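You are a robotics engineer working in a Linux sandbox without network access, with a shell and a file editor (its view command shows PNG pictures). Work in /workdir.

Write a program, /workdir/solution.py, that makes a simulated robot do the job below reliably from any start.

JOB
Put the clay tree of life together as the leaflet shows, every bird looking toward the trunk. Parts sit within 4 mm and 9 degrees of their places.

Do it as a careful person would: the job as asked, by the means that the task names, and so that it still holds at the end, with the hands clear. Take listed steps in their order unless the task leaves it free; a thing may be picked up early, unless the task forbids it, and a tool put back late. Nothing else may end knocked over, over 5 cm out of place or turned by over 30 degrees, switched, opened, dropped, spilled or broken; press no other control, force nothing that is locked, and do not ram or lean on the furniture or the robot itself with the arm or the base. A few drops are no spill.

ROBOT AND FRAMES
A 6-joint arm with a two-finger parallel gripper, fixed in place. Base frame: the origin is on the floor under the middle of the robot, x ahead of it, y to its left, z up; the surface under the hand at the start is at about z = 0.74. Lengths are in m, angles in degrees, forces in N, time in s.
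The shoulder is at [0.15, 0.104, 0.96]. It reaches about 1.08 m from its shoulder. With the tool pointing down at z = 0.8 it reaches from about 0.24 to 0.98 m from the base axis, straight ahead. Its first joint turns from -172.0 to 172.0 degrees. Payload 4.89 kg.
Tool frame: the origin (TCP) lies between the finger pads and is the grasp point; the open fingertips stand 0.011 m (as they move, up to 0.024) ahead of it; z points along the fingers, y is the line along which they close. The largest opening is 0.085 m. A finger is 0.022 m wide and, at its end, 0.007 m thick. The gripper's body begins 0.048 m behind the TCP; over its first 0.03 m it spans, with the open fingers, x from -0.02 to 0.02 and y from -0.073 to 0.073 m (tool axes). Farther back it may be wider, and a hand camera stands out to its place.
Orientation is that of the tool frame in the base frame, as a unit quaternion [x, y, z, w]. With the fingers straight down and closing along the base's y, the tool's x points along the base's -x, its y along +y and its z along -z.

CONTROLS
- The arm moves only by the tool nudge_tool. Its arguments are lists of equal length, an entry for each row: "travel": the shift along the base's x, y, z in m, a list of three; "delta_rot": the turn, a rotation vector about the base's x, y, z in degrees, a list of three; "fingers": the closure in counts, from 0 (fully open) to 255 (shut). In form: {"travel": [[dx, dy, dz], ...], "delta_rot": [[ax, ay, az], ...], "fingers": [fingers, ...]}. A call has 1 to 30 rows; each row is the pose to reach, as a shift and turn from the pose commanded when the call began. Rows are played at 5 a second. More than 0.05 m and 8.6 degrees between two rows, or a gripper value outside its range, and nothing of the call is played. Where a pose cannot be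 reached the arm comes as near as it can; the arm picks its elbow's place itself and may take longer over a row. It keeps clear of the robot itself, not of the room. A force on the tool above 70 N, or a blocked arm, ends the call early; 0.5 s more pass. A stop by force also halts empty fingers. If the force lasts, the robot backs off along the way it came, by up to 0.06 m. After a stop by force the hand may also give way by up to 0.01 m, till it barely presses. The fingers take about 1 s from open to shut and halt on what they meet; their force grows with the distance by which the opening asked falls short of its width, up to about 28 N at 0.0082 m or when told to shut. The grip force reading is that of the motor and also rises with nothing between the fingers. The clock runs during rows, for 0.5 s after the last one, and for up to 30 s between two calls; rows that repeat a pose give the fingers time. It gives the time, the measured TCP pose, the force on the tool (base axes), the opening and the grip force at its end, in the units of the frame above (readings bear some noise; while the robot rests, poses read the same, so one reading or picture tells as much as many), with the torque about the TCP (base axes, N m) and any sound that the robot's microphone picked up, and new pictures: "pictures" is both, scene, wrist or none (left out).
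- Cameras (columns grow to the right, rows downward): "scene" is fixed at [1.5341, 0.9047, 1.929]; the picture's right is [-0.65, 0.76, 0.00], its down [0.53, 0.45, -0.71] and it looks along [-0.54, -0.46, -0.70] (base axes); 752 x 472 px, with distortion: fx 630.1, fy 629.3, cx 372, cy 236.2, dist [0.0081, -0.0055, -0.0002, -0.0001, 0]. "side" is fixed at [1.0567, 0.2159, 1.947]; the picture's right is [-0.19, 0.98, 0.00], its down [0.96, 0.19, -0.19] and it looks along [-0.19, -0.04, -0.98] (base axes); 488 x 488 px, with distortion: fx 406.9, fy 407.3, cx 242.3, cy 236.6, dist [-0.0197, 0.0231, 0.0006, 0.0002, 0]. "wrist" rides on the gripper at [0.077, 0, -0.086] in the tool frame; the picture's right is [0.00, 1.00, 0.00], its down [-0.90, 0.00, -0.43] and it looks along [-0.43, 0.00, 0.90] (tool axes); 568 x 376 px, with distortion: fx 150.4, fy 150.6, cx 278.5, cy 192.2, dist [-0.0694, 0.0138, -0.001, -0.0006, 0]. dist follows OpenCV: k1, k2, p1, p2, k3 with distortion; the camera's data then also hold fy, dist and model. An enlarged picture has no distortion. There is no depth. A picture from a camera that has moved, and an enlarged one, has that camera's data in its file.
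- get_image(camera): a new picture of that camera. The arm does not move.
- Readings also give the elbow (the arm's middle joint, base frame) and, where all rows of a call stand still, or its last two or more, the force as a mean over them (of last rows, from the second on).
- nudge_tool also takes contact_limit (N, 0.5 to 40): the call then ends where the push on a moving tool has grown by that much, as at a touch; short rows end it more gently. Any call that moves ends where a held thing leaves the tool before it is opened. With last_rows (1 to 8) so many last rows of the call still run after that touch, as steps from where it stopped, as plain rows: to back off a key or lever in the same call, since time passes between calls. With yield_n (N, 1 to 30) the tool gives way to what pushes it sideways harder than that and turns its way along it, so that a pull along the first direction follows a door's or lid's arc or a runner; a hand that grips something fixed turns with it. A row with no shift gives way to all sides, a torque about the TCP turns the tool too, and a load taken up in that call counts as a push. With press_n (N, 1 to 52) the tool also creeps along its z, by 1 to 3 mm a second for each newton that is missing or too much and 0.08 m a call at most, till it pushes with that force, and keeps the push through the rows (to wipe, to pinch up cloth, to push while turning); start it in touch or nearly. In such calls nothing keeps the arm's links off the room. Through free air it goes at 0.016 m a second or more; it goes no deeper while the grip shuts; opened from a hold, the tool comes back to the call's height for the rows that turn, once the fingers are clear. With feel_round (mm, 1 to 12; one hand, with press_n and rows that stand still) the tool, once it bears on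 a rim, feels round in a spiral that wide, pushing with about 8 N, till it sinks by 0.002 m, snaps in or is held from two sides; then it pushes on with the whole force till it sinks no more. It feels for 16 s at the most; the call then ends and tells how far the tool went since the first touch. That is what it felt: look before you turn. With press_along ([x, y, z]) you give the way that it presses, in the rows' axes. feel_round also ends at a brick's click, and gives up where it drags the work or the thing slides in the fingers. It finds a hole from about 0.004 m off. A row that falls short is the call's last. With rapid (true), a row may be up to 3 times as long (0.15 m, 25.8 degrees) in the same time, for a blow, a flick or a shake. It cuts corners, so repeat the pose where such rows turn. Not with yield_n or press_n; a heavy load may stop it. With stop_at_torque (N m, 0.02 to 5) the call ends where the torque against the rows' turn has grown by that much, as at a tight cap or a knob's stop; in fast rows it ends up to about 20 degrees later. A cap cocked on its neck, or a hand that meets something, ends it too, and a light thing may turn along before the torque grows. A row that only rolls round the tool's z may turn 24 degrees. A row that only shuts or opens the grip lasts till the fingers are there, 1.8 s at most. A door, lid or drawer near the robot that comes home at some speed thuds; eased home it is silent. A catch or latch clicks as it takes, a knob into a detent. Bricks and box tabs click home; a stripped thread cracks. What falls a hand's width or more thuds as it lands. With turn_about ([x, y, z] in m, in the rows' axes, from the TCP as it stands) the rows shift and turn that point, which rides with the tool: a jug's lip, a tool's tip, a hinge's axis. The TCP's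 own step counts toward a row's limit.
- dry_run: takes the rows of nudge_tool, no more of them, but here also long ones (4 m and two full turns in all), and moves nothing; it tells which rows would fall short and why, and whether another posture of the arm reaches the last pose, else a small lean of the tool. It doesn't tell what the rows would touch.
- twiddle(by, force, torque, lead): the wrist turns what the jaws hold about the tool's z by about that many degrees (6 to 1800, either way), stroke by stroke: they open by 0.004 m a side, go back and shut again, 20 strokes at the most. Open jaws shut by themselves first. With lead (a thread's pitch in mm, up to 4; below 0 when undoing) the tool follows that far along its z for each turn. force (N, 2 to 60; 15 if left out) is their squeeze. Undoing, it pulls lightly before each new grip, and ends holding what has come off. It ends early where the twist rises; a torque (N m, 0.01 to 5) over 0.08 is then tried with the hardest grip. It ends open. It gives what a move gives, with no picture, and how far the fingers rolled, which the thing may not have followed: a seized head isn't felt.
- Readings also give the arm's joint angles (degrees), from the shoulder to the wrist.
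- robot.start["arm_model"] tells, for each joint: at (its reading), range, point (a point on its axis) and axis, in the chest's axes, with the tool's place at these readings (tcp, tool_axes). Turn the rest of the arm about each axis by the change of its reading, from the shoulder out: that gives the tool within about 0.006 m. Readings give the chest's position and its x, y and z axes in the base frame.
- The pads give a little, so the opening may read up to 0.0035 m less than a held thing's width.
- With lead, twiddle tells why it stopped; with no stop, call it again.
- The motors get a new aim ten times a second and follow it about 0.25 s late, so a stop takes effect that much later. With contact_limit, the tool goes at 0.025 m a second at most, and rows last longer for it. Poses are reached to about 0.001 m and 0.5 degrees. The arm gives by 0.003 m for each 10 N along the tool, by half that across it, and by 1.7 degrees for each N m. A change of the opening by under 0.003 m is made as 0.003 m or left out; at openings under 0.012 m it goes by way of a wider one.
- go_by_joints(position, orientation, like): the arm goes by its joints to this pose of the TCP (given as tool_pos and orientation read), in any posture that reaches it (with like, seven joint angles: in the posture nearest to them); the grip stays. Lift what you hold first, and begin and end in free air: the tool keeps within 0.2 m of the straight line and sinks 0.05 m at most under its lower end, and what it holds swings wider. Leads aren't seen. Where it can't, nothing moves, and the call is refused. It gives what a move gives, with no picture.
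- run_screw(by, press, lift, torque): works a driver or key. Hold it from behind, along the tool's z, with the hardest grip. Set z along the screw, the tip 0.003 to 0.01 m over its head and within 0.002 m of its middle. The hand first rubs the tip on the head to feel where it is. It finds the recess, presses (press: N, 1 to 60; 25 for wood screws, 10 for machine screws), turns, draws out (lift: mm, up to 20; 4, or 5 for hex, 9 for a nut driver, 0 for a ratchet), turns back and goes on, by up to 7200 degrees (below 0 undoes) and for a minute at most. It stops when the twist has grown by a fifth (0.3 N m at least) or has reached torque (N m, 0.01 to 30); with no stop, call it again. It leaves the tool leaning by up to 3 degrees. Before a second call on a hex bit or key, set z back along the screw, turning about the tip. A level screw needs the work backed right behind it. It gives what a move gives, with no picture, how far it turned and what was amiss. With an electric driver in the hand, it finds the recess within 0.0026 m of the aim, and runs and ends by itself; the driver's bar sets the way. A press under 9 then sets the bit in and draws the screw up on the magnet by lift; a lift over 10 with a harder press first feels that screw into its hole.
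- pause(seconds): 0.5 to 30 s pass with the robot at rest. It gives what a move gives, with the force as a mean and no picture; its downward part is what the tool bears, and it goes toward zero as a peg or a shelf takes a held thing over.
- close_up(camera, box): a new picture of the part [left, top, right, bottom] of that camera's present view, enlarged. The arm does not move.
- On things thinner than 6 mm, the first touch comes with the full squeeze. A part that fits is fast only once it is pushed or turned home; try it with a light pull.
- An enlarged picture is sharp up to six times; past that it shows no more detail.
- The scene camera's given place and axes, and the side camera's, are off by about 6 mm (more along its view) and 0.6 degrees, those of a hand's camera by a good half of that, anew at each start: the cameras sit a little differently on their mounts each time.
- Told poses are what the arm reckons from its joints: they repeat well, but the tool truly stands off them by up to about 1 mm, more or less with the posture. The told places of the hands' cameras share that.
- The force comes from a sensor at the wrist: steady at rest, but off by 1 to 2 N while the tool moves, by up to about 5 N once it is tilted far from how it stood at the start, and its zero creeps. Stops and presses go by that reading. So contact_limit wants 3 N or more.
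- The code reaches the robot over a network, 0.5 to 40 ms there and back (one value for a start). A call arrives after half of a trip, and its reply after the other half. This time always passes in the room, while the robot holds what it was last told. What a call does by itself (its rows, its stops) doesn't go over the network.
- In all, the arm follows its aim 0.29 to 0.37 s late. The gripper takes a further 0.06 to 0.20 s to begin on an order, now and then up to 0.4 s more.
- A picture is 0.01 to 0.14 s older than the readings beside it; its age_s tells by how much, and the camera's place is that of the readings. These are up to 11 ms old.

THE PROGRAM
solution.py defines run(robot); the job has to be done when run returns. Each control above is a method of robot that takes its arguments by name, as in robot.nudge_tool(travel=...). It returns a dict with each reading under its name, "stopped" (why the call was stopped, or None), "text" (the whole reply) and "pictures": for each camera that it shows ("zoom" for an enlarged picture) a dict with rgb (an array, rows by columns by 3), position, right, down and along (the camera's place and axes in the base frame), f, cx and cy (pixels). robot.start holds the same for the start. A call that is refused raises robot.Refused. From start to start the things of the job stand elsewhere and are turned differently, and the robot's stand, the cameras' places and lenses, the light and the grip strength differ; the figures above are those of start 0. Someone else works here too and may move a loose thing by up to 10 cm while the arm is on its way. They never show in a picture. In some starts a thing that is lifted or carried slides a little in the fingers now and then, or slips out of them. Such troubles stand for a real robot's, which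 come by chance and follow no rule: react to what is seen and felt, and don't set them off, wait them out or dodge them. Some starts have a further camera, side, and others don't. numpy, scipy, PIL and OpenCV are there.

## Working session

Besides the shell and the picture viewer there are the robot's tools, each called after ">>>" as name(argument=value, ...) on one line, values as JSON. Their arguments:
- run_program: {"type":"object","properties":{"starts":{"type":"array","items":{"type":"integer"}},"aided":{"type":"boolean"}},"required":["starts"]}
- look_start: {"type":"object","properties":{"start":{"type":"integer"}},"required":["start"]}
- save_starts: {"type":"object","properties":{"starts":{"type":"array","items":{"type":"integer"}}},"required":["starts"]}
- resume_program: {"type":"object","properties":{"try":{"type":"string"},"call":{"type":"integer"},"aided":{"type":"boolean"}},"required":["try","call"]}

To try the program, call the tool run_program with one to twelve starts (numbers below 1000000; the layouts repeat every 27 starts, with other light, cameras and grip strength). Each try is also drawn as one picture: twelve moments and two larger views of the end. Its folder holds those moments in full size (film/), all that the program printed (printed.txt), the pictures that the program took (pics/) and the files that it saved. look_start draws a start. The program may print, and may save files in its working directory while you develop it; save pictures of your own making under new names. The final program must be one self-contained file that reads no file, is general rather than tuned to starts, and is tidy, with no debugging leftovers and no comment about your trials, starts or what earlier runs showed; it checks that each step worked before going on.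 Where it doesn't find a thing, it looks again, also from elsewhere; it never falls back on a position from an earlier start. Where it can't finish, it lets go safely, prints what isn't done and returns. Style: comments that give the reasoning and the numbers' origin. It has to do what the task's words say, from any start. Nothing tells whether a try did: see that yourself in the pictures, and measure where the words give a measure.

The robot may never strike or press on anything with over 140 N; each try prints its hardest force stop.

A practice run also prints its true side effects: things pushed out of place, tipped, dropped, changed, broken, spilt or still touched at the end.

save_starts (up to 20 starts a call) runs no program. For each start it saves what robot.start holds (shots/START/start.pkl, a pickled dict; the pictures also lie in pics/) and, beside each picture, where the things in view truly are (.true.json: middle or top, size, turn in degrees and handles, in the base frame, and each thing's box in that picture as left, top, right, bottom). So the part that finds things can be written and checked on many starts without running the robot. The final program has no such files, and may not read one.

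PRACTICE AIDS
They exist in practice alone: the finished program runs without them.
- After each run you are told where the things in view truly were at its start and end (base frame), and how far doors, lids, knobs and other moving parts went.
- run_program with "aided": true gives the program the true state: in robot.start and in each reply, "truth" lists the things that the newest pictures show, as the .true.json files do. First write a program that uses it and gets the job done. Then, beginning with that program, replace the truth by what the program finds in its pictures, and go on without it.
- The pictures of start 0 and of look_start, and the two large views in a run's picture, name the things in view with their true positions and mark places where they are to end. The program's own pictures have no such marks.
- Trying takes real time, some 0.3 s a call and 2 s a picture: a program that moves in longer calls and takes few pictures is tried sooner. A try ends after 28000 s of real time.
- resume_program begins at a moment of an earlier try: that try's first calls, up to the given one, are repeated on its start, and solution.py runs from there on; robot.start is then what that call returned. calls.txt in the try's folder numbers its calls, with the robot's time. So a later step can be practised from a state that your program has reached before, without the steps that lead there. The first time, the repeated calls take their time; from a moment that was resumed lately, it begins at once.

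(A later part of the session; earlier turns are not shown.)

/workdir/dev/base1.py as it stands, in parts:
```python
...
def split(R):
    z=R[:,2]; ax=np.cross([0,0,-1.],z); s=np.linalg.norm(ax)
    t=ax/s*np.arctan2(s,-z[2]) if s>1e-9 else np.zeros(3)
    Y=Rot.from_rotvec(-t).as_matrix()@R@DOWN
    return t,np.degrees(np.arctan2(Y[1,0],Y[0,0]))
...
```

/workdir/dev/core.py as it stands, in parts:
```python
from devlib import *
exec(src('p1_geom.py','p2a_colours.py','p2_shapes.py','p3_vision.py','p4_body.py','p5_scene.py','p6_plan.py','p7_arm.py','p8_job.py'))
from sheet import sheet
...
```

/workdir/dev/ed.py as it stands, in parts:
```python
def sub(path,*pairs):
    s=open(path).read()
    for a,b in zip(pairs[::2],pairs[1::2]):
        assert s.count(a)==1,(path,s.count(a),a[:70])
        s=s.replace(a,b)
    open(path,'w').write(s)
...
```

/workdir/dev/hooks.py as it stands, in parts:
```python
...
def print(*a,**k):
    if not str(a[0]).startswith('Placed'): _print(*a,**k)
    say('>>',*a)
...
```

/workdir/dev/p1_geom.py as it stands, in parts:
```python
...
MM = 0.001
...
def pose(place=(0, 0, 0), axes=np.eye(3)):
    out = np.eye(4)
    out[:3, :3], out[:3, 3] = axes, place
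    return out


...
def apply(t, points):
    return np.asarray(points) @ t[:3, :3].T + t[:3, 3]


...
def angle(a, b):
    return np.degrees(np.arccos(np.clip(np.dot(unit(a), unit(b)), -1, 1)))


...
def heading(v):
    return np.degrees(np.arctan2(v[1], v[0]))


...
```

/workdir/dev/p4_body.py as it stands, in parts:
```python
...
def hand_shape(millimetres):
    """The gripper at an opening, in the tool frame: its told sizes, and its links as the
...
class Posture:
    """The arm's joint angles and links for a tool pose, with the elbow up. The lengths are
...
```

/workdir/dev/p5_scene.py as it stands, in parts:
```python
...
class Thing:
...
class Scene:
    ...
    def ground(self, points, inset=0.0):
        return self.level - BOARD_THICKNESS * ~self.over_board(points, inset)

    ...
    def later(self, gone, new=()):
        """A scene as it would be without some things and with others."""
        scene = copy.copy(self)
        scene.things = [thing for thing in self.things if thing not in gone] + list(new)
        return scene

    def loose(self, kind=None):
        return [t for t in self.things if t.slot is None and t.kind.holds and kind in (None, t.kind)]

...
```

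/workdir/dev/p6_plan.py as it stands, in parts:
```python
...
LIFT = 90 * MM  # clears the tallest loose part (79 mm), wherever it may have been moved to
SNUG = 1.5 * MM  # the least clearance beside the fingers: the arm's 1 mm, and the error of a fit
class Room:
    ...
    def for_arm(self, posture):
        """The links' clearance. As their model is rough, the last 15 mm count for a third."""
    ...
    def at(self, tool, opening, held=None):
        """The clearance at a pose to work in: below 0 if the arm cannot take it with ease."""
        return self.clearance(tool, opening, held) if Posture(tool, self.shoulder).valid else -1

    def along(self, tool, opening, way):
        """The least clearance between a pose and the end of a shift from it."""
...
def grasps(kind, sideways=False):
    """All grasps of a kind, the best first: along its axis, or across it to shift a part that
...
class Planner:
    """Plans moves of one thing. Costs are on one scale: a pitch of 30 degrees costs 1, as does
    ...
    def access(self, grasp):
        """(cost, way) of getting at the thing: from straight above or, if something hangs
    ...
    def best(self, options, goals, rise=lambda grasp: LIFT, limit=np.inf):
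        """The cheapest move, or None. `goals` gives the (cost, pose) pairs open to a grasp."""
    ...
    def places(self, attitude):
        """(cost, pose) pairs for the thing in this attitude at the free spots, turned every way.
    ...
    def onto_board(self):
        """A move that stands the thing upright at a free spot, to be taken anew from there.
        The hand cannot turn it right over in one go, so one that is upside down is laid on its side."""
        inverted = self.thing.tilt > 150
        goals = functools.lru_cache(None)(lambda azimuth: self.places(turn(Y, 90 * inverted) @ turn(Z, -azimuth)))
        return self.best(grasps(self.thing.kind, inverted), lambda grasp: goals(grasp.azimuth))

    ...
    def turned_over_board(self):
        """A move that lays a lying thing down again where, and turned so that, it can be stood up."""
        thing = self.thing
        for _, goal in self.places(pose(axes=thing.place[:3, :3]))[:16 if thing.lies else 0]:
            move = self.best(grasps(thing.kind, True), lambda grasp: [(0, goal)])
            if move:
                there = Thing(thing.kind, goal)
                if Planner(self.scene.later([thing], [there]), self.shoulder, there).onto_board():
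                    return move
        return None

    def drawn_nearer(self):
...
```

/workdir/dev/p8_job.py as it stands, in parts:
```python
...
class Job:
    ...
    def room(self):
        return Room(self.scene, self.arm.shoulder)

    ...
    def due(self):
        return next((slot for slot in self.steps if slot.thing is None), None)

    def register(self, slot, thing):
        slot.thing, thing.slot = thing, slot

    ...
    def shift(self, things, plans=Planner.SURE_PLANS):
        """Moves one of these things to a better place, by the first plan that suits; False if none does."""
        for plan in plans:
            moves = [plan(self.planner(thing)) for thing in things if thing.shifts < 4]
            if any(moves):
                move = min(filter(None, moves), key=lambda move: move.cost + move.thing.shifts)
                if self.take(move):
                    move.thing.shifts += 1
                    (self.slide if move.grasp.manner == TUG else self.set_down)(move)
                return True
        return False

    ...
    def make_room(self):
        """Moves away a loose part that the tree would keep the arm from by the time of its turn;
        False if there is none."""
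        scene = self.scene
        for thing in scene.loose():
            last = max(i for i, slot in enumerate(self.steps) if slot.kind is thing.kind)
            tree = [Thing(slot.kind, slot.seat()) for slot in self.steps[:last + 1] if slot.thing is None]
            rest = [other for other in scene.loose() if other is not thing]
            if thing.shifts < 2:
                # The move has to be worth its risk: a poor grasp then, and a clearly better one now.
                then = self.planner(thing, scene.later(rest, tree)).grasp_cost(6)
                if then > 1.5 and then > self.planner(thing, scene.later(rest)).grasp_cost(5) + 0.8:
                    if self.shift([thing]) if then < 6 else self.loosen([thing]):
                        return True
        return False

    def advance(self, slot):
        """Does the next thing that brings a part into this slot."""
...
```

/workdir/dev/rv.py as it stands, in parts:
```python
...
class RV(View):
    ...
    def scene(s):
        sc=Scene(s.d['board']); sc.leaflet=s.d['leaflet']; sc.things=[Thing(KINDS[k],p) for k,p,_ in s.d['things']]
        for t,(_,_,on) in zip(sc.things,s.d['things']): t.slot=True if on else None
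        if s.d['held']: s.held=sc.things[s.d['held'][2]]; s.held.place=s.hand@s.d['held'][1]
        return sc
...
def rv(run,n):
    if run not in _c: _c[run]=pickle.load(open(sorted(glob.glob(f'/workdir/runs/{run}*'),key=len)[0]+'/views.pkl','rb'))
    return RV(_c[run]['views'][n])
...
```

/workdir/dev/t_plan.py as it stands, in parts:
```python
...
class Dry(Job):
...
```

```bash
cd /workdir/dev; export OMP_NUM_THREADS=1 OPENBLAS_NUM_THREADS=1; grep -n -B2 -A14 "def sun\|'sun'" p2_shapes.py | head -120; sed -n '/^ANY/,/^class Slot/p' p2_shapes.py; cat > t_sun.py <<'E'
from rv import *
import collections
SH=np.array([0.06,0,0.96])
def why(sc,t):
    P=Planner(sc,SH,t); C=collections.Counter()
    for g in grasps(t.kind):
        tool=t.place@g.tool
        if angle(tool[:3,2],-Z)>80: continue
        po=Posture(tool,SH)
        if not po.valid: C['invalid']+=1; continue
        if g.opening is None: C['no opening']+=1; continue
        hand=hand_shape(round(g.width/MM)); cs=apply(tool,hand.corners)
        gg=(cs[:,2]-sc.ground(cs,-3*MM)).min()+2*MM
        if gg<SNUG:
            C['ground']+=1
            if gg>-2*MM: print('    near ground',g.azimuth,g.pitch,g.width,round(gg*1000,1))
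            continue
        if P.without.for_arm(po)<SNUG: C['arm']+=1; continue
        if P.without.at(tool,g.width)<SNUG: C['hand']+=1; continue
        if P.access(g)[1] is None: C['way']+=1; print('    way',g.azimuth,g.pitch,g.width,round(gg*1000,1),P.with_it.along(tool,g.opening,Z*LIFT)); continue
        C['OK']+=1; print('    ok',g.azimuth,g.pitch,g.width,g.cost,round(gg*1000,1))
    print(dict(C)); m=P.onto_board(); print('onto_board',m and (m.cost,m.grasp.azimuth,m.grasp.pitch))
if __name__=='__main__':
  for n in (37,110,114,117):
    v=rv('031_start179',n); sc=v.scene(); t=[t for t in sc.things if t.kind.name=='sun'][0]
    print(n,t.centre,t.tilt,'axis heading',heading(t.place[:3,2]),'x',np.round(t.place[:3,0],2),'lowest',apply(t.place,t.shape.points)[:,2].min()-sc.level); why(sc,t)
E
python t_sun.py
```

```text
64-
65-
66:def sun_solids():
67-    solids = drum('yellow', 16, 21.7, 1) + rod('yellow', (0, -4, 44), (0, 4, 44), 23, 23)
68-    for side in (-1, 1):
69-        solids += rod('yellow', (0, 4 * side, 44), (0, 7.1 * side, 44), 23, 19.7)
70-    for x, z, a in circle(1, 12):
71-        if not 210 < a < 330:
72-            solids += rod('orange', (23 * x, 0, 44 + 23 * z), (32 * x, 0, 44 + 32 * z), 4, 1)
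73-    return solids
74-
75-
76-def candle_solids():
77-    return lathe('wax', [(7, 0), (7, 60), (2.8, 66.2)])
78-
79-
80-class Kind:
--
117-    Kind('short trunk', trunk_solids('red', 45), 1, 180, ['red'], 12, trunk_holds(45)),
118-    Kind('tall trunk', trunk_solids('purple', 62), 1, 180, ['purple'], 12, trunk_holds(62)),
119:    Kind('sun', sun_solids(), 1, 180, ['yellow'], 12, SUN_HOLDS),
120-    Kind('cup', cup_solids(), 2, 0, ['teal'], 9, [(18, 8, 28, ANY, 0, FIRM)]),
121-    Kind('blue bird', bird_solids('blue', 'yellow'), 2, 360, ['blue'], 6, BIRD_HOLDS),
122-    Kind('pink flower', flower_solids('pink'), 2, 180, ['pink'], 6, FLOWER_HOLDS),
123-    Kind('candle', candle_solids(), 2, 0, ['wax'], 6, [(50, 8, 14, ANY, 0, FIRM), (36, 8, 14, ANY, 0.5, FIRM)]),
124-    Kind('orange flower', flower_solids('orange'), 2, 180, ['orange', 'stem'], 5, FLOWER_HOLDS),
125-    Kind('white bird', bird_solids('white', 'teal'), 2, 360, ['teal', 'stem', 'white'], 4, BIRD_HOLDS),
126-)}
127-
128-# The board's origin is the middle of its top, with y toward the leaflet. It carries two
129-# wooden pegs for the boughs and two wooden holders for the candles.
130-BOARD_HALF, BOARD_THICKNESS = np.array([420, 165]) * MM, 12 * MM
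131-BOARD = Shape(block('board', (-420, -165, -0.3), (420, 165, 0)))
132-BOARD_RIM = Shape([solid for side in (-1, 1) for solid in
133-                   block('board', (-428, 165 * side - 8, -1), (428, 165 * side + 8, 0))
--
181-    return ([short_trunk, long_bough] + pair('pink flower', long_bough, 48) + pair('blue bird', long_bough, 92)
182-            + cups + [tall_trunk, short_bough] + pair('orange flower', short_bough, 46)
183:            + pair('white bird', short_bough, 90) + [Slot('sun', short_bough, 0, 30, 17)]
184-            + [Slot('candle', cup, 0, 15, 15) for cup in cups])
ANY = range(0, 91, 15)
STEM_HOLDS = [(11, 5, 18, [0], 0, FIRM), (11, 5, 18, [15], 0.3, SWIVEL),
              (11, 5, 18, [30], 0.8, SWIVEL), (11, 5, 18, [42], 1.4, SWIVEL), (7, 5, 18, [75, 90], 0, PINCH)]
BIRD_HOLDS = STEM_HOLDS + [(34, 12, 43, [90], 0.8, PINCH)]
FLOWER_HOLDS = STEM_HOLDS + [(29, 7, 32, [90], 0.6, PINCH), (29, 7, 11, [0], 1, PINCH)]
SUN_HOLDS = [(44, 12, 14.2, [0], 0, FIRM), (13, 6, 32, [0, 15], 0.3, FIRM), (11, 5, 32, [60, 75, 90], 0.5, PINCH),
             (44, 12, 14.2, [15, 30], 1, SWIVEL), (44, 12, 14.2, [42], 1.6, SWIVEL), (44, 8, 64, [90], 1.5, PINCH)]
BOUGH_HOLDS = [(39, 5, 12, [0], 0, FIRM), (39, 5, 18, [90], 0.4, FIRM), (20, 8, 36, [0, 15, 30, 45], 0.5, FIRM)]


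def trunk_holds(height):
    return [(height - 14, 10, 34, ANY, 0, FIRM), (height + 9, 5, 12, [0], 0.3, FIRM),
            (height + 9, 5, 18, [90], 0.5, FIRM)]


# Large things come first, so that they claim their pixels before the small ones are sought.
KINDS = {kind.name: kind for kind in (
    Kind('foot', foot_solids(), 1, 30, ['clay'], 35, []),
    Kind('long bough', bough_solids((48, 92, 135)), 1, 180, ['bough'], 12, BOUGH_HOLDS),
    Kind('short bough', bough_solids((46, 90)), 1, 180, ['bough'], 12, BOUGH_HOLDS),
    Kind('short trunk', trunk_solids('red', 45), 1, 180, ['red'], 12, trunk_holds(45)),
    Kind('tall trunk', trunk_solids('purple', 62), 1, 180, ['purple'], 12, trunk_holds(62)),
    Kind('sun', sun_solids(), 1, 180, ['yellow'], 12, SUN_HOLDS),
    Kind('cup', cup_solids(), 2, 0, ['teal'], 9, [(18, 8, 28, ANY, 0, FIRM)]),
    Kind('blue bird', bird_solids('blue', 'yellow'), 2, 360, ['blue'], 6, BIRD_HOLDS),
    Kind('pink flower', flower_solids('pink'), 2, 180, ['pink'], 6, FLOWER_HOLDS),
    Kind('candle', candle_solids(), 2, 0, ['wax'], 6, [(50, 8, 14, ANY, 0, FIRM), (36, 8, 14, ANY, 0.5, FIRM)]),
    Kind('orange flower', flower_solids('orange'), 2, 180, ['orange', 'stem'], 5, FLOWER_HOLDS),
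    Kind('white bird', bird_solids('white', 'teal'), 2, 360, ['teal', 'stem', 'white'], 4, BIRD_HOLDS),
)}

# The board's origin is the middle of its top, with y toward the leaflet. It carries two
# wooden pegs for the boughs and two wooden holders for the candles.
BOARD_HALF, BOARD_THICKNESS = np.array([420, 165]) * MM, 12 * MM
BOARD = Shape(block('board', (-420, -165, -0.3), (420, 165, 0)))
BOARD_RIM = Shape([solid for side in (-1, 1) for solid in
                   block('board', (-428, 165 * side - 8, -1), (428, 165 * side + 8, 0))
                   + block('board', (420 * side - 8, -173, -1), (420 * side + 8, 173, 0))])
HOLDERS = [(x, -0.085, 0) for x in (-0.045, 0.045)]
FITTINGS = [(Shape(tenon('wood', 0, 0, 18, 12, 17)), pose((x, 0.123, 0))) for x in (-0.255, 0.225)]
FITTINGS += [(Shape(drum('wood', 13, 12, 0.8)), pose(holder)) for holder in HOLDERS]
HAND_ROOM = Shape(ball('board', (0, 0, 0), (45, 45, 20)))  # what the fingers need round a part
# The leaflet's origin is the middle of its lower edge; it leans back at 60 degrees.
LEAFLET = Shape([(BLOCK, 'white', rotation(X * 60) @ (0, 151, 0), rotation(X * 60) * (210.5, 151, 0.5), (0, 0))])


class Slot:
37 [0.68844091 0.14437883 0.76518379] 101.51079712705612 axis heading 81.77144304466086 x [-0.99  0.13 -0.05] lowest -0.00016814972694501051
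    ok 90 60 0.032 2.5 7.4
    ok 270 -60 0.032 2.5 7.4
    way 75 50 0.032 5.0 0.0005629732608795172
    ok 90 50 0.032 2.766666666666667 10.4
    way 255 -50 0.032 5.0 0.0005629732608795172
    ok 270 -50 0.032 2.766666666666667 10.4
    near ground 90 40 0.032 -1.3
    way 255 -40 0.032 8.3 0.001086093425750733
    ok 75 70 0.032 2.8333333333333335 3.0
    ok 90 70 0.032 2.8333333333333335 8.4
    ok 105 70 0.032 2.8333333333333335 4.8
    ok 255 -70 0.032 2.8333333333333335 3.0
    ok 270 -70 0.032 2.8333333333333335 8.4
    ok 285 -70 0.032 2.8333333333333335 4.8
    ok 90 60 0.032 2.9 8.1
    ok 270 -60 0.032 2.9 8.1
    ok 75 60 0.032 3.1 5.3
    ok 90 60 0.032 3.1 10.8
    ok 105 60 0.032 3.1 7.1
    ok 255 -60 0.032 3.1 5.3
    ok 270 -60 0.032 3.1 10.8
    ok 285 -60 0.032 3.1 7.1
    ok 75 50 0.032 3.166666666666667 8.2
    ok 90 50 0.032 3.166666666666667 13.8
    ok 255 -50 0.032 3.166666666666667 8.2
    ok 270 -50 0.032 3.166666666666667 13.8
    near ground 270 -40 0.064 -0.5
    ok 75 70 0.032 3.2333333333333334 3.8
    ok 90 70 0.032 3.2333333333333334 9.2
    ok 105 70 0.032 3.2333333333333334 5.6
    ok 255 -70 0.032 3.2333333333333334 3.8
    ok 270 -70 0.032 3.2333333333333334 9.2
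    ok 285 -70 0.032 3.2333333333333334 5.6
    near ground 60 70 0.032 1.2
    ok 75 70 0.032 3.4333333333333336 5.8
    ok 90 70 0.032 3.4333333333333336 11.3
    ok 105 70 0.032 3.4333333333333336 7.7
    near ground 240 -70 0.032 1.2
    ok 255 -70 0.032 3.4333333333333336 5.8
    ok 270 -70 0.032 3.4333333333333336 11.3
    ok 285 -70 0.032 3.4333333333333336 7.7
    ok 60 60 0.032 3.5 3.4
    ok 75 60 0.032 3.5 8.2
    ok 90 60 0.032 3.5 13.8
    ok 105 60 0.032 3.5 10.1
    ok 240 -60 0.032 3.5 3.4
    ok 255 -60 0.032 3.5 8.2
    ok 270 -60 0.032 3.5 13.8
    ok 285 -60 0.032 3.5 10.1
    near ground 270 -30 0.064 -0.3
    near ground 90 50 0.064 -0.0
    near ground 270 -50 0.064 -0.0
    ok 60 70 0.032 3.8333333333333335 3.5
    ok 75 70 0.032 3.8333333333333335 8.4
    ok 90 70 0.032 3.8333333333333335 14.0
    ok 105 70 0.032 3.8333333333333335 10.3
    ok 240 -70 0.032 3.8333333333333335 3.5
    ok 255 -70 0.032 3.8333333333333335 8.4
    ok 270 -70 0.032 3.8333333333333335 14.0
    ok 285 -70 0.032 3.8333333333333335 10.3
    near ground 90 70 0.064 -1.5
    near ground 270 -70 0.064 -1.5
    near ground 90 60 0.064 0.8
    near ground 270 -60 0.064 0.8
    near ground 90 60 0.064 -1.8
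    near ground 270 -60 0.064 -1.8
    near ground 138 50 0.014199999999999999 -1.8
    near ground 318 -50 0.014199999999999999 -1.8
    near ground 90 70 0.064 -0.2
    near ground 270 -70 0.064 -0.2
    near ground 42 60 0.014199999999999999 -1.6
    near ground 138 60 0.014199999999999999 -0.2
    near ground 222 -60 0.014199999999999999 -1.6
    near ground 318 -60 0.014199999999999999 -0.2
    way 90 70 0.064 6.7 0.0011387602090835568
    near ground 90 70 0.064 -1.1
    near ground 270 -70 0.064 -1.1
    way 270 -70 0.064 6.7 0.0011387602090835568
    near ground 42 70 0.014199999999999999 -0.9
    near ground 138 70 0.014199999999999999 -0.1
    near ground 222 -70 0.014199999999999999 -0.9
    near ground 318 -70 0.014199999999999999 -0.1
{'invalid': 142, 'no opening': 198, 'ground': 137, 'hand': 32, 'OK': 50, 'way': 5}
onto_board (np.float64(5.387972579081872), 90, 60)
110 [0.68844091 0.14437883 0.76518379] 101.51079712705612 axis heading 81.77144304466086 x [-0.99  0.13 -0.05] lowest -0.00016814972694501051
    near ground 90 40 0.032 -1.3
    way 120 60 0.032 2.2 0.0006395056247711188
    way 300 -60 0.032 2.2 0.0006395056247711188
    way 120 50 0.032 5.0 0.0005601420402526862
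    way 300 -50 0.032 5.0 0.0005601420402526862
    near ground 270 -40 0.064 -0.5
    near ground 60 70 0.032 1.2
    way 120 70 0.032 2.7 0.0014078268417857514
    near ground 240 -70 0.032 1.2
    way 300 -70 0.032 2.7 0.0014078268417857514
    way 120 60 0.032 5.0 0.0011859493255615239
    ok 300 -60 0.032 3.5 5.0
    near ground 270 -30 0.064 -0.3
    near ground 90 50 0.064 -0.0
    near ground 270 -50 0.064 -0.0
    ok 105 70 0.032 3.8333333333333335 10.3
    ok 120 70 0.032 3.8333333333333335 5.1
    ok 285 -70 0.032 3.8333333333333335 10.3
    ok 300 -70 0.032 3.8333333333333335 5.1
    near ground 90 70 0.064 -1.5
    near ground 270 -70 0.064 -1.5
    near ground 90 60 0.064 0.8
    near ground 270 -60 0.064 0.8
    near ground 90 60 0.064 -1.8
    near ground 270 -60 0.064 -1.8
    near ground 138 50 0.014199999999999999 -1.8
    near ground 318 -50 0.014199999999999999 -1.8
    near ground 90 70 0.064 -0.2
    near ground 270 -70 0.064 -0.2
    near ground 42 60 0.014199999999999999 -1.6
    near ground 138 60 0.014199999999999999 -0.2
    near ground 222 -60 0.014199999999999999 -1.6
    near ground 318 -60 0.014199999999999999 -0.2
    near ground 90 70 0.064 -1.1
    near ground 270 -70 0.064 -1.1
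    near ground 42 70 0.014199999999999999 -0.9
    near ground 138 70 0.014199999999999999 -0.1
    near ground 222 -70 0.014199999999999999 -0.9
    near ground 318 -70 0.014199999999999999 -0.1
{'invalid': 142, 'no opening': 198, 'ground': 137, 'arm': 75, 'way': 7, 'OK': 5}
onto_board None
114 [0.74763873 0.1257493  0.76512343] 102.00892161430538 axis heading 172.78676677069924 x [-0.14 -0.99  0.05] lowest -0.00040562833843649226
    way 75 50 0.032 7.0 0.0005629434585571295
    ok 75 70 0.032 2.8333333333333335 5.0
    ok 90 70 0.032 2.8333333333333335 8.4
    ok 75 60 0.032 3.1 7.3
    near ground 120 60 0.032 0.8
    ok 75 50 0.032 3.166666666666667 10.3
    ok 75 70 0.032 3.2333333333333334 5.8
    ok 90 70 0.032 3.2333333333333334 9.3
    ok 60 70 0.032 3.4333333333333336 2.9
    ok 75 70 0.032 3.4333333333333336 7.9
    ok 90 70 0.032 3.4333333333333336 11.4
    near ground 120 70 0.032 1.3
    ok 60 60 0.032 3.5 5.2
    ok 75 60 0.032 3.5 10.4
    way 240 -60 0.032 5.2 0.0012134866714477543
    near ground 90 50 0.064 -0.2
    ok 60 70 0.032 3.8333333333333335 5.3
    ok 75 70 0.032 3.8333333333333335 10.5
    ok 90 70 0.032 3.8333333333333335 14.1
    near ground 90 70 0.064 -1.7
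    near ground 90 60 0.064 0.5
    near ground 90 70 0.064 -0.5
    near ground 42 60 0.014199999999999999 -0.3
    near ground 222 -60 0.014199999999999999 -0.3
    near ground 90 70 0.064 -1.5
    near ground 42 70 0.014199999999999999 -0.2
    near ground 138 70 0.014199999999999999 -1.0
    near ground 318 -70 0.014199999999999999 -1.0
{'no opening': 163, 'invalid': 204, 'ground': 156, 'arm': 25, 'way': 2, 'OK': 14}
onto_board None
117 [0.74772794 0.12443501 0.7655465 ] 102.00060961685678 axis heading -142.2914796592096 x [ 0.6  -0.8   0.05] lowest 0.0
    ok 90 60 0.032 2.5 7.8
    ok 270 -60 0.032 2.5 7.8
    way 75 50 0.032 7.5 0.0005629434585571295
    ok 90 50 0.032 2.766666666666667 10.9
    way 105 50 0.032 5.4 0.001007951736450196
    way 255 -50 0.032 7.5 0.0005629434585571295
    ok 270 -50 0.032 2.766666666666667 10.9
    way 285 -50 0.032 5.4 0.001007951736450196
    near ground 90 40 0.032 -1.9
    ok 75 70 0.032 2.8333333333333335 5.5
    ok 90 70 0.032 2.8333333333333335 8.8
    ok 105 70 0.032 2.8333333333333335 3.4
    ok 255 -70 0.032 2.8333333333333335 5.5
    ok 270 -70 0.032 2.8333333333333335 8.8
    ok 285 -70 0.032 2.8333333333333335 3.4
    ok 90 60 0.032 2.9 8.5
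    ok 270 -60 0.032 2.9 8.5
    ok 75 60 0.032 3.1 7.8
    ok 90 60 0.032 3.1 11.2
    ok 105 60 0.032 3.1 5.7
    near ground 120 60 0.032 1.2
    ok 255 -60 0.032 3.1 7.8
    ok 270 -60 0.032 3.1 11.2
    ok 285 -60 0.032 3.1 5.7
    near ground 300 -60 0.032 1.2
    ok 75 50 0.032 3.166666666666667 10.8
    ok 90 50 0.032 3.166666666666667 14.2
    ok 105 50 0.032 3.166666666666667 8.7
    ok 255 -50 0.032 3.166666666666667 10.8
    ok 270 -50 0.032 3.166666666666667 14.2
    ok 285 -50 0.032 3.166666666666667 8.7
    near ground 270 -40 0.064 -0.4
    ok 75 70 0.032 3.2333333333333334 6.3
    ok 90 70 0.032 3.2333333333333334 9.6
    ok 105 70 0.032 3.2333333333333334 4.2
    ok 255 -70 0.032 3.2333333333333334 6.3
    ok 270 -70 0.032 3.2333333333333334 9.6
    ok 285 -70 0.032 3.2333333333333334 4.2
    ok 60 70 0.032 3.4333333333333336 3.4
    ok 75 70 0.032 3.4333333333333336 8.4
    ok 90 70 0.032 3.4333333333333336 11.7
    ok 105 70 0.032 3.4333333333333336 6.2
    ok 240 -70 0.032 3.4333333333333336 3.4
    ok 255 -70 0.032 3.4333333333333336 8.4
    ok 270 -70 0.032 3.4333333333333336 11.7
    ok 285 -70 0.032 3.4333333333333336 6.2
    ok 60 60 0.032 3.5 5.7
    ok 75 60 0.032 3.5 10.9
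    ok 90 60 0.032 3.5 14.3
    ok 105 60 0.032 3.5 8.7
    ok 240 -60 0.032 3.5 5.7
    ok 255 -60 0.032 3.5 10.9
    ok 270 -60 0.032 3.5 14.3
    ok 285 -60 0.032 3.5 8.7
    near ground 270 -30 0.064 -1.0
    near ground 90 50 0.064 0.0
    near ground 270 -50 0.064 0.0
    ok 90 50 0.064 3.766666666666667 3.2
    ok 270 -50 0.064 3.766666666666667 3.2
    ok 60 70 0.032 3.8333333333333335 5.8
    ok 75 70 0.032 3.8333333333333335 11.0
    ok 90 70 0.032 3.8333333333333335 14.4
    ok 105 70 0.032 3.8333333333333335 8.8
    ok 240 -70 0.032 3.8333333333333335 5.8
    ok 255 -70 0.032 3.8333333333333335 11.0
    ok 270 -70 0.032 3.8333333333333335 14.4
    ok 285 -70 0.032 3.8333333333333335 8.8
    near ground 90 70 0.064 -1.5
    near ground 270 -70 0.064 -1.5
    near ground 90 60 0.064 0.8
    near ground 270 -60 0.064 0.8
    ok 90 60 0.064 4.1 3.5
    near ground 90 60 0.064 -1.9
    near ground 270 -60 0.064 -1.9
    ok 270 -60 0.064 4.1 3.5
    ok 90 50 0.064 4.166666666666667 6.5
    ok 270 -50 0.064 4.166666666666667 6.5
    ok 90 70 0.064 4.233333333333333 1.9
    ok 270 -70 0.064 4.233333333333333 1.9
    near ground 42 50 0.014199999999999999 -1.7
    near ground 222 -50 0.014199999999999999 -1.4
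    ok 90 70 0.064 4.433333333333334 4.0
    near ground 90 70 0.064 -0.2
    near ground 270 -70 0.064 -0.2
    ok 270 -70 0.064 4.433333333333334 4.0
    ok 90 60 0.064 4.5 6.6
    ok 270 -60 0.064 4.5 6.6
    near ground 42 70 0.014199999999999999 -1.9
    near ground 222 -70 0.014199999999999999 -1.9
    near ground 42 60 0.014199999999999999 0.2
    near ground 222 -60 0.014199999999999999 0.2
    ok 90 70 0.064 4.833333333333334 6.7
    near ground 90 70 0.064 -1.2
    near ground 270 -70 0.064 -1.2
    ok 270 -70 0.064 4.833333333333334 6.7
    near ground 42 70 0.014199999999999999 0.2
    near ground 138 70 0.014199999999999999 -0.7
    near ground 222 -70 0.014199999999999999 0.2
    near ground 318 -70 0.014199999999999999 -0.7
{'invalid': 48, 'no opening': 210, 'ground': 219, 'arm': 15, 'OK': 68, 'way': 4}
onto_board (np.float64(4.323840231552735), 90, 50)
```

```bash
cd /workdir/dev; export OMP_NUM_THREADS=1 OPENBLAS_NUM_THREADS=1; cat ed.py; cp -r /workdir/dev /workdir/dev_bak_031; python - <<'E'
from ed import *
sub('p6_plan.py','''        """A move that lays a lying thing down again where, and turned so that, it can be stood up."""
        thing = self.thing
        for _, goal in self.places(pose(axes=thing.place[:3, :3]))[:16 if thing.lies else 0]:
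            move = self.best(grasps(thing.kind, True), lambda grasp: [(0, goal)])
            if move:
                there = Thing(thing.kind, goal)
                if Planner(self.scene.later([thing], [there]), self.shoulder, there).onto_board():
                    return move
        return None
''','''        """A move that lays a lying thing down again where, and turned so that, it is easiest to stand up."""
        thing, options, goals = self.thing, grasps(self.thing.kind, True), []
        for _, goal in self.places(pose(axes=thing.place[:3, :3]))[:16 if thing.lies else 0]:
            if self.best(options, lambda grasp: [(0, goal)]):
                there = Thing(thing.kind, goal)
                then = Planner(self.scene.later([thing], [there]), self.shoulder, there).onto_board()
                goals += [(then.cost, goal)] if then else []
        return self.best(options, lambda grasp: goals) if goals else None
''')
sub('p8_job.py','''if thing.shifts < 4]''','''if thing.shifts < 7]''')
sub('p8_job.py','''        """Moves away a loose part that the tree would keep the arm from by the time of its turn;
        False if there is none."""
        scene = self.scene
        for thing in scene.loose():
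''','''        """Moves away a loose part that the tree would keep the arm from by the time of its turn, or
        stands up one that lies, as that takes a lot of room. False if there is none."""
        scene = self.scene
        for thing in scene.loose():
            if thing.lies and thing.shifts < 4 and self.shift([thing]):
                return True
''')
E
cat > t_179.py <<'E'
from t_plan import *
from rv import rv
import sys
for a in sys.argv[1:]:
    run,n=a.split(':'); v=rv(run,int(n)); sc=v.scene()
    J=Dry(sc.board,sc.leaflet,[(t.kind.name,t.place) for t in sc.things]); t0=time.time()
    for s,i in zip(J.steps,v.d['slots']):
        if i is not None: J.register(s,J.scene.things[i])
    print('---',a)
    try:
        for _ in range(60):
            if J.due(): J.advance(J.due())
    except (GiveUp,Mishap) as e: print('  FAILED',e,J.due().kind.name)
    print(time.time()-t0)
E
python t_179.py 031_start179:12 031_start179:110 > /tmp/a.txt 2>&1 & python t_179.py 031_start179:37 031_start179:114 > /tmp/b.txt 2>&1; wait; cat /tmp/a.txt /tmp/b.txt
```

```text
def sub(path,*pairs):
    s=open(path).read()
    for a,b in zip(pairs[::2],pairs[1::2]):
        assert s.count(a)==1,(path,s.count(a),a[:70])
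        s=s.replace(a,b)
    open(path,'w').write(s)
def cut(path,start,end,new):
    s=open(path).read(); assert s.count(start)==1,(path,start); a=s.index(start); b=s.index(end,a+1) if end else len(s)
    open(path,'w').write(s[:a]+new+s[b:])
--- 031_start179:12
  BOARD short bough (short trunk) c=0.1 az=0 p=0 w=12 m=0 tilt=0 [0.24 0.01]>[-0.34 -0.06] 10.1s
  SLIDE sun (short trunk) c=1.9 az=240 p=-130 w=32 m=3 tilt=103 [ 0.49 -0.03]>[0.44 0.01] 18.8s
  BOARD pink flower (short trunk) c=0.1 az=0 p=0 w=18 m=0 tilt=0 [-0.14  0.05]>[-0.38 -0.12] 8.4s
  BOARD orange flower (short trunk) c=0.8 az=0 p=-20 w=18 m=0 tilt=0 [ 0.28 -0.09]>[-0.26 -0.02] 2.3s
  BOARD white bird (short trunk) c=0.4 az=180 p=-10 w=18 m=0 tilt=0 [ 0.18 -0.13]>[0.14 0.12] 4.5s
  BOARD sun (short trunk) c=6.6 az=270 p=-140 w=32 m=1 tilt=103 [0.48 0.01]>[-0.15  0.  ] 60.5s
  BOARD sun (short trunk) c=4.3 az=270 p=-60 w=64 m=1 tilt=103 [-0.18 -0.02]>[-0.18 -0.02] 5.7s
122.47730255126953
--- 031_start179:110
  BOARD sun (sun) c=4.6 az=270 p=-90 w=32 m=1 tilt=102 [-0.18 -0.02]>[-0.17 -0.06] 82.0s
  BOARD sun (sun) c=3.9 az=270 p=-40 w=64 m=1 tilt=102 [-0.2  -0.08]>[-0.2  -0.08] 5.7s
91.6468517780304
--- 031_start179:37
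  BOARD sun (short trunk) c=5.4 az=90 p=60 w=32 m=1 tilt=102 [-0.18 -0.02]>[0.3  0.12] 7.0s
19.408433198928833
--- 031_start179:114
  BOARD sun (sun) c=4.6 az=90 p=90 w=32 m=1 tilt=102 [-0.2  -0.08]>[-0.16 -0.08] 87.4s
  BOARD sun (sun) c=4.0 az=270 p=-40 w=64 m=1 tilt=102 [-0.2  -0.08]>[-0.2  -0.08] 6.5s
98.53482270240784
```

```bash
cd /workdir/runs; grep -h -A8 "TAKE sun.*w 64" */log.txt | cut -c1-170 | head -40; echo ----; grep "TAKE sun" */log.txt | grep -v "tilt 0 " | cut -c1-170
```

```text
[ 722] TAKE sun at (0.546,0.577,0.764) tilt 102 cost 4.4 az 270 pitch -50 w 64 manner 1 way 90 to (0.547,0.557,0.752)
[ 727]    confirm v93 (0.8,-0.4,-0.2)(-0.7,-0.3,0.4) [1.44] 
[ 737]    shut 61.9 F(1.1,0.9,2.2)
[ 737]    near v94 1.00/477 (-0.7,-0.2,0.1)(-0.3,-0.0,0.0)
[ 748]    load v95 (-0.1,-0.0,-0.0)(0.6,0.1,0.4) 0.92/464 0.92/461 0.91/457 w 61.9
[ 758]    feel from (0.3,-0.2,10.1) to (0.3,-0.1,6.0) F(1.5,0.4,1.4) stopped in row 12: the force on the tool changed by as much 
[ 762]    confirm v96 (-0.6,0.3,-0.6)(-0.0,0.3,0.5) [1.39, 0.71] 
[ 762] TAKE sun at (0.547,0.557,0.790) tilt 0 cost 0.1 az 0 pitch 0 w 14 manner 0 way 90 to (0.635,0.238,0.961)
[ 768]    confirm v97 (0.9,-0.6,0.5)(-0.0,-0.4,-0.1) [1.41, 0.5] 
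--
[ 864] TAKE sun at (0.722,-0.140,0.764) tilt 102 cost 4.5 az 90 pitch 60 w 64 manner 1 way 90 to (0.721,-0.140,0.752)
[ 873]    confirm v118 (0.1,0.0,-0.4)(-0.1,-0.0,-0.3) [1.36] 
[ 883]    shut 61.9 F(2.5,0.0,-0.9)
[ 883]    near v119 0.77/528 (0.8,0.0,-0.2)(-0.0,0.0,-0.0)
[ 892]    load v120 (-2.3,-2.1,-0.0)(-3.0,2.6,-1.9) 1.00/532 0.67/538 1.00/531 w 61.9
[ 902]    feel from (0.2,0.4,9.8) to (-0.2,-0.2,6.0) F(-1.2,-2.1,2.4) stopped in row 10: the force on the tool changed by as much 
[ 906]    confirm v121 (0.4,0.2,-0.1)(-0.1,-0.2,-0.7) [1.4, 0.46] 
[ 906] TAKE sun at (0.721,-0.140,0.790) tilt 0 cost 0.1 az 180 pitch 0 w 14 manner 0 way 90 to (0.634,0.239,0.961)
[ 912]    confirm v122 (-1.2,-0.2,-0.0)(-0.0,0.4,-0.3) [1.41, 0.53] 
--
[ 866] TAKE sun at (0.776,-0.015,0.764) tilt 102 cost 4.7 az 90 pitch 70 w 64 manner 1 way 90 to (0.776,-0.014,0.752)
[ 873]    confirm v99 (0.2,0.5,0.1)(0.1,-0.1,-0.0) [1.41] 
[ 884]    shut 61.9 F(-0.1,-0.5,3.1)
[ 884]    near v100 0.93/499 (-0.1,-0.2,-0.5)(0.0,0.0,-0.1)
[ 894]    load v101 (-0.4,0.1,-0.0)(0.1,0.0,-0.5) 0.98/527 0.99/528 0.99/527 w 61.9
[ 904]    feel from (-0.1,-0.9,10.3) to (0.5,-0.0,6.5) F(-1.4,1.3,1.7) stopped in row 10: the force on the tool changed by as much 
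[ 908]    confirm v102 (0.2,-0.2,-0.2)(-0.1,-0.0,-0.1) [1.43, 0.54] 
[ 908] TAKE sun at (0.776,-0.014,0.790) tilt 0 cost 0.1 az 180 pitch 0 w 14 manner 0 way 90 to (0.737,0.266,0.961)
[ 914]    confirm v103 (0.1,0.2,0.0)(0.2,0.0,-0.0) [1.42, 0.53] 
--
[ 906] TAKE sun at (0.750,0.125,0.764) tilt 102 cost 3.9 az 270 pitch -40 w 64 manner 1 way 90 to (0.749,0.125,0.752)
[ 920]    confirm v103 (-1.0,0.8,-0.3)(1.8,0.1,-0.1) [1.42] 
[ 931]    shut 62.0 F(0.9,-2.0,-2.0)
[ 931]    near v104 1.00/472 (0.3,-0.5,-0.1)(-0.4,0.0,0.0)
[ 940]    load v105 (-0.2,-0.6,-0.0)(-1.3,0.1,0.8) 0.83/465 0.84/471 0.84/462 w 62.0
[ 950]    feel from (0.7,-0.2,10.3) to (-0.4,-0.1,6.5) F(-0.6,1.9,0.4) stopped in row 10: the force on the tool changed by as much 
[ 954]    confirm v106 (0.5,-1.0,-0.2)(0.1,-0.1,-0.4) [1.4, 0.73] 
[ 954] TAKE sun at (0.750,0.125,0.790) tilt 0 cost 0.1 az 0 pitch 0 w 14 manner 0 way 90 to (0.628,0.324,0.961)
[ 960]    confirm v107 (-0.2,0.1,0.0)(-0.1,0.1,-0.0) [1.42, 0.56] 
--
----
009_start6/log.txt:[ 569.3] TAKE sun at (0.817,0.405,0.790) cost 0.1 az 180 pitch 0 w 14 manner 0
010_start7/log.txt:[1157.0] TAKE sun at (0.650,0.287,0.790) cost 2.8 az 0 pitch 20 w 14 manner 0
010_start9/log.txt:[  57.0] TAKE sun at (0.554,0.722,0.752) cost 0.8 az 90 pitch 90 w 32 manner 1
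013_start9/log.txt:[ 679] TAKE sun at (0.554,0.723,0.752) tilt 102 cost 0.6 az 270 pitch -90 w 32 manner 1 way 102 to (0.557,0.542,0.773)
013_start9/log.txt:[ 722] TAKE sun at (0.546,0.577,0.764) tilt 102 cost 4.4 az 270 pitch -50 w 64 manner 1 way 90 to (0.547,0.557,0.752)
024_start2/log.txt:[ 865] TAKE sun at (0.654,0.551,0.792) tilt 1 cost 0.4 az 0 pitch 10 w 14 manner 0 way 90 to (0.626,0.275,0.961)
024_start36/log.txt:[ 188] TAKE sun at (0.554,0.723,0.753) tilt 102 cost 0.6 az 270 pitch -90 w 32 manner 1 way 102 to (0.731,-0.176,0.772)
024_start36/log.txt:[ 864] TAKE sun at (0.722,-0.140,0.764) tilt 102 cost 4.5 az 90 pitch 60 w 64 manner 1 way 90 to (0.721,-0.140,0.752)
025_start12/log.txt:[ 190] TAKE sun at (0.727,0.769,0.752) tilt 102 cost 2.8 az 250 pitch -130 w 32 manner 3 way 102 to (0.702,0.702,0.760)
025_start12/log.txt:[ 234] TAKE sun at (0.701,0.739,0.753) tilt 102 cost 2.1 az 270 pitch -130 w 32 manner 1 way 102 to (0.896,0.008,0.773)
025_start12/log.txt:[ 823] TAKE sun at (0.896,0.046,0.764) tilt 102 cost 0.7 az 90 pitch 90 w 32 manner 1 way 90 to (0.802,-0.040,0.772)
025_start12/log.txt:[ 866] TAKE sun at (0.776,-0.015,0.764) tilt 102 cost 4.7 az 90 pitch 70 w 64 manner 1 way 90 to (0.776,-0.014,0.752)
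025_start17/log.txt:[ 236] TAKE sun at (0.700,0.819,0.753) tilt 102 cost 1.9 az 240 pitch -130 w 32 manner 3 way 102 to (0.659,0.764,0.761)
025_start17/log.txt:[ 278] TAKE sun at (0.664,0.801,0.752) tilt 102 cost 2.9 az 270 pitch -140 w 32 manner 1 way 102 to (0.527,0.654,0.772)
025_start17/log.txt:[ 854] TAKE sun at (0.550,0.626,0.764) tilt 102 cost 1.0 az 90 pitch 100 w 32 manner 1 way 90 to (0.726,0.154,0.772)
025_start17/log.txt:[ 906] TAKE sun at (0.750,0.125,0.764) tilt 102 cost 3.9 az 270 pitch -40 w 64 manner 1 way 90 to (0.749,0.125,0.752)
026_start39/log.txt:[ 206] TAKE sun at (0.727,0.770,0.752) tilt 102 cost 2.8 az 250 pitch -130 w 32 manner 3 way 102 to (0.701,0.703,0.760)
026_start39/log.txt:[ 250] TAKE sun at (0.700,0.740,0.752) tilt 102 cost 2.0 az 270 pitch -130 w 32 manner 1 way 102 to (0.897,0.009,0.772)
026_start39/log.txt:[ 858] TAKE sun at (0.896,0.047,0.764) tilt 102 cost 0.7 az 90 pitch 90 w 32 manner 1 way 90 to (0.803,-0.039,0.772)
026_start39/log.txt:[ 900] TAKE sun at (0.776,-0.013,0.764) tilt 102 cost 4.8 az 90 pitch 70 w 64 manner 1 way 90 to (0.776,-0.013,0.752)
027_start44/log.txt:[ 232] TAKE sun at (0.698,0.819,0.753) tilt 102 cost 1.9 az 240 pitch -130 w 32 manner 3 way 102 to (0.658,0.764,0.761)
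027_start44/log.txt:[ 274] TAKE sun at (0.663,0.801,0.752) tilt 102 cost 2.6 az 255 pitch -120 w 32 manner 1 way 102 to (0.685,0.108,0.772)
027_start44/log.txt:[1095] TAKE sun at (0.689,0.145,0.764) tilt 102 cost 0.8 az 90 pitch 90 w 32 manner 1 way 90 to (0.778,0.148,0.772)
027_start44/log.txt:[1146] TAKE sun at (0.750,0.125,0.763) tilt 103 cost 3.9 az 90 pitch 50 w 64 manner 1 way 90 to (0.749,0.125,0.752)
028_start56/log.txt:[ 770] TAKE sun at (0.580,0.587,0.764) tilt 102 cost 1.5 az 105 pitch 90 w 32 manner 1 way 90 to (0.767,0.152,0.772)
028_start56/log.txt:[ 820] TAKE sun at (0.768,0.114,0.764) tilt 102 cost 4.0 az 270 pitch -40 w 64 manner 1 way 90 to (0.768,0.115,0.752)
029_start71/log.txt:[ 272] TAKE sun at (0.698,0.819,0.752) tilt 102 cost 1.9 az 240 pitch -130 w 32 manner 3 way 102 to (0.658,0.764,0.760)
029_start71/log.txt:[ 317] TAKE sun at (0.662,0.801,0.752) tilt 102 cost 2.6 az 270 pitch -130 w 32 manner 1 way 102 to (0.710,0.115,0.773)
029_start71/log.txt:[ 912] TAKE sun at (0.688,0.145,0.765) tilt 102 cost 1.3 az 90 pitch 110 w 32 manner 1 way 90 to (0.785,0.119,0.773)
029_start71/log.txt:[ 952] TAKE sun at (0.748,0.125,0.764) tilt 101 cost 5.3 az 90 pitch 70 w 64 manner 1 way 90 to (0.748,0.125,0.753)
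030_start171/log.txt:[  66] TAKE sun at (0.554,0.723,0.753) tilt 102 cost 0.6 az 270 pitch -90 w 32 manner 1 way 102 to (0.735,-0.175,0.773)
030_start171/log.txt:[ 645] TAKE sun at (0.724,-0.139,0.764) tilt 102 cost 4.6 az 90 pitch 60 w 64 manner 1 way 90 to (0.724,-0.139,0.753)
031_start174/log.txt:[ 235] TAKE sun at (0.725,0.771,0.752) tilt 102 cost 2.8 az 250 pitch -130 w 32 manner 3 way 102 to (0.700,0.703,0.760)
031_start174/log.txt:[ 289] TAKE sun at (0.698,0.741,0.751) tilt 102 cost 2.0 az 270 pitch -130 w 32 manner 1 way 102 to (0.897,0.010,0.772)
031_start174/log.txt:[ 921] TAKE sun at (0.897,0.048,0.763) tilt 102 cost 0.7 az 90 pitch 90 w 32 manner 1 way 90 to (0.803,-0.038,0.771)
031_start174/log.txt:[ 969] TAKE sun at (0.776,-0.013,0.763) tilt 102 cost 4.8 az 90 pitch 70 w 64 manner 1 way 90 to (0.776,-0.013,0.751)
031_start179/log.txt:[ 279] TAKE sun at (0.698,0.819,0.753) tilt 102 cost 2.0 az 240 pitch -130 w 32 manner 3 way 102 to (0.658,0.764,0.761)
031_start179/log.txt:[ 334] TAKE sun at (0.661,0.801,0.753) tilt 102 cost 1.9 az 270 pitch -130 w 32 manner 1 way 102 to (0.683,0.108,0.773)
031_start179/log.txt:[ 980] TAKE sun at (0.688,0.144,0.765) tilt 102 cost 0.7 az 90 pitch 90 w 32 manner 1 way 90 to (0.785,0.119,0.773)
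031_start179/log.txt:[1032] TAKE sun at (0.748,0.126,0.765) tilt 102 cost 0.6 az 90 pitch 90 w 32 manner 1 way 90 to (0.777,0.148,0.773)
```

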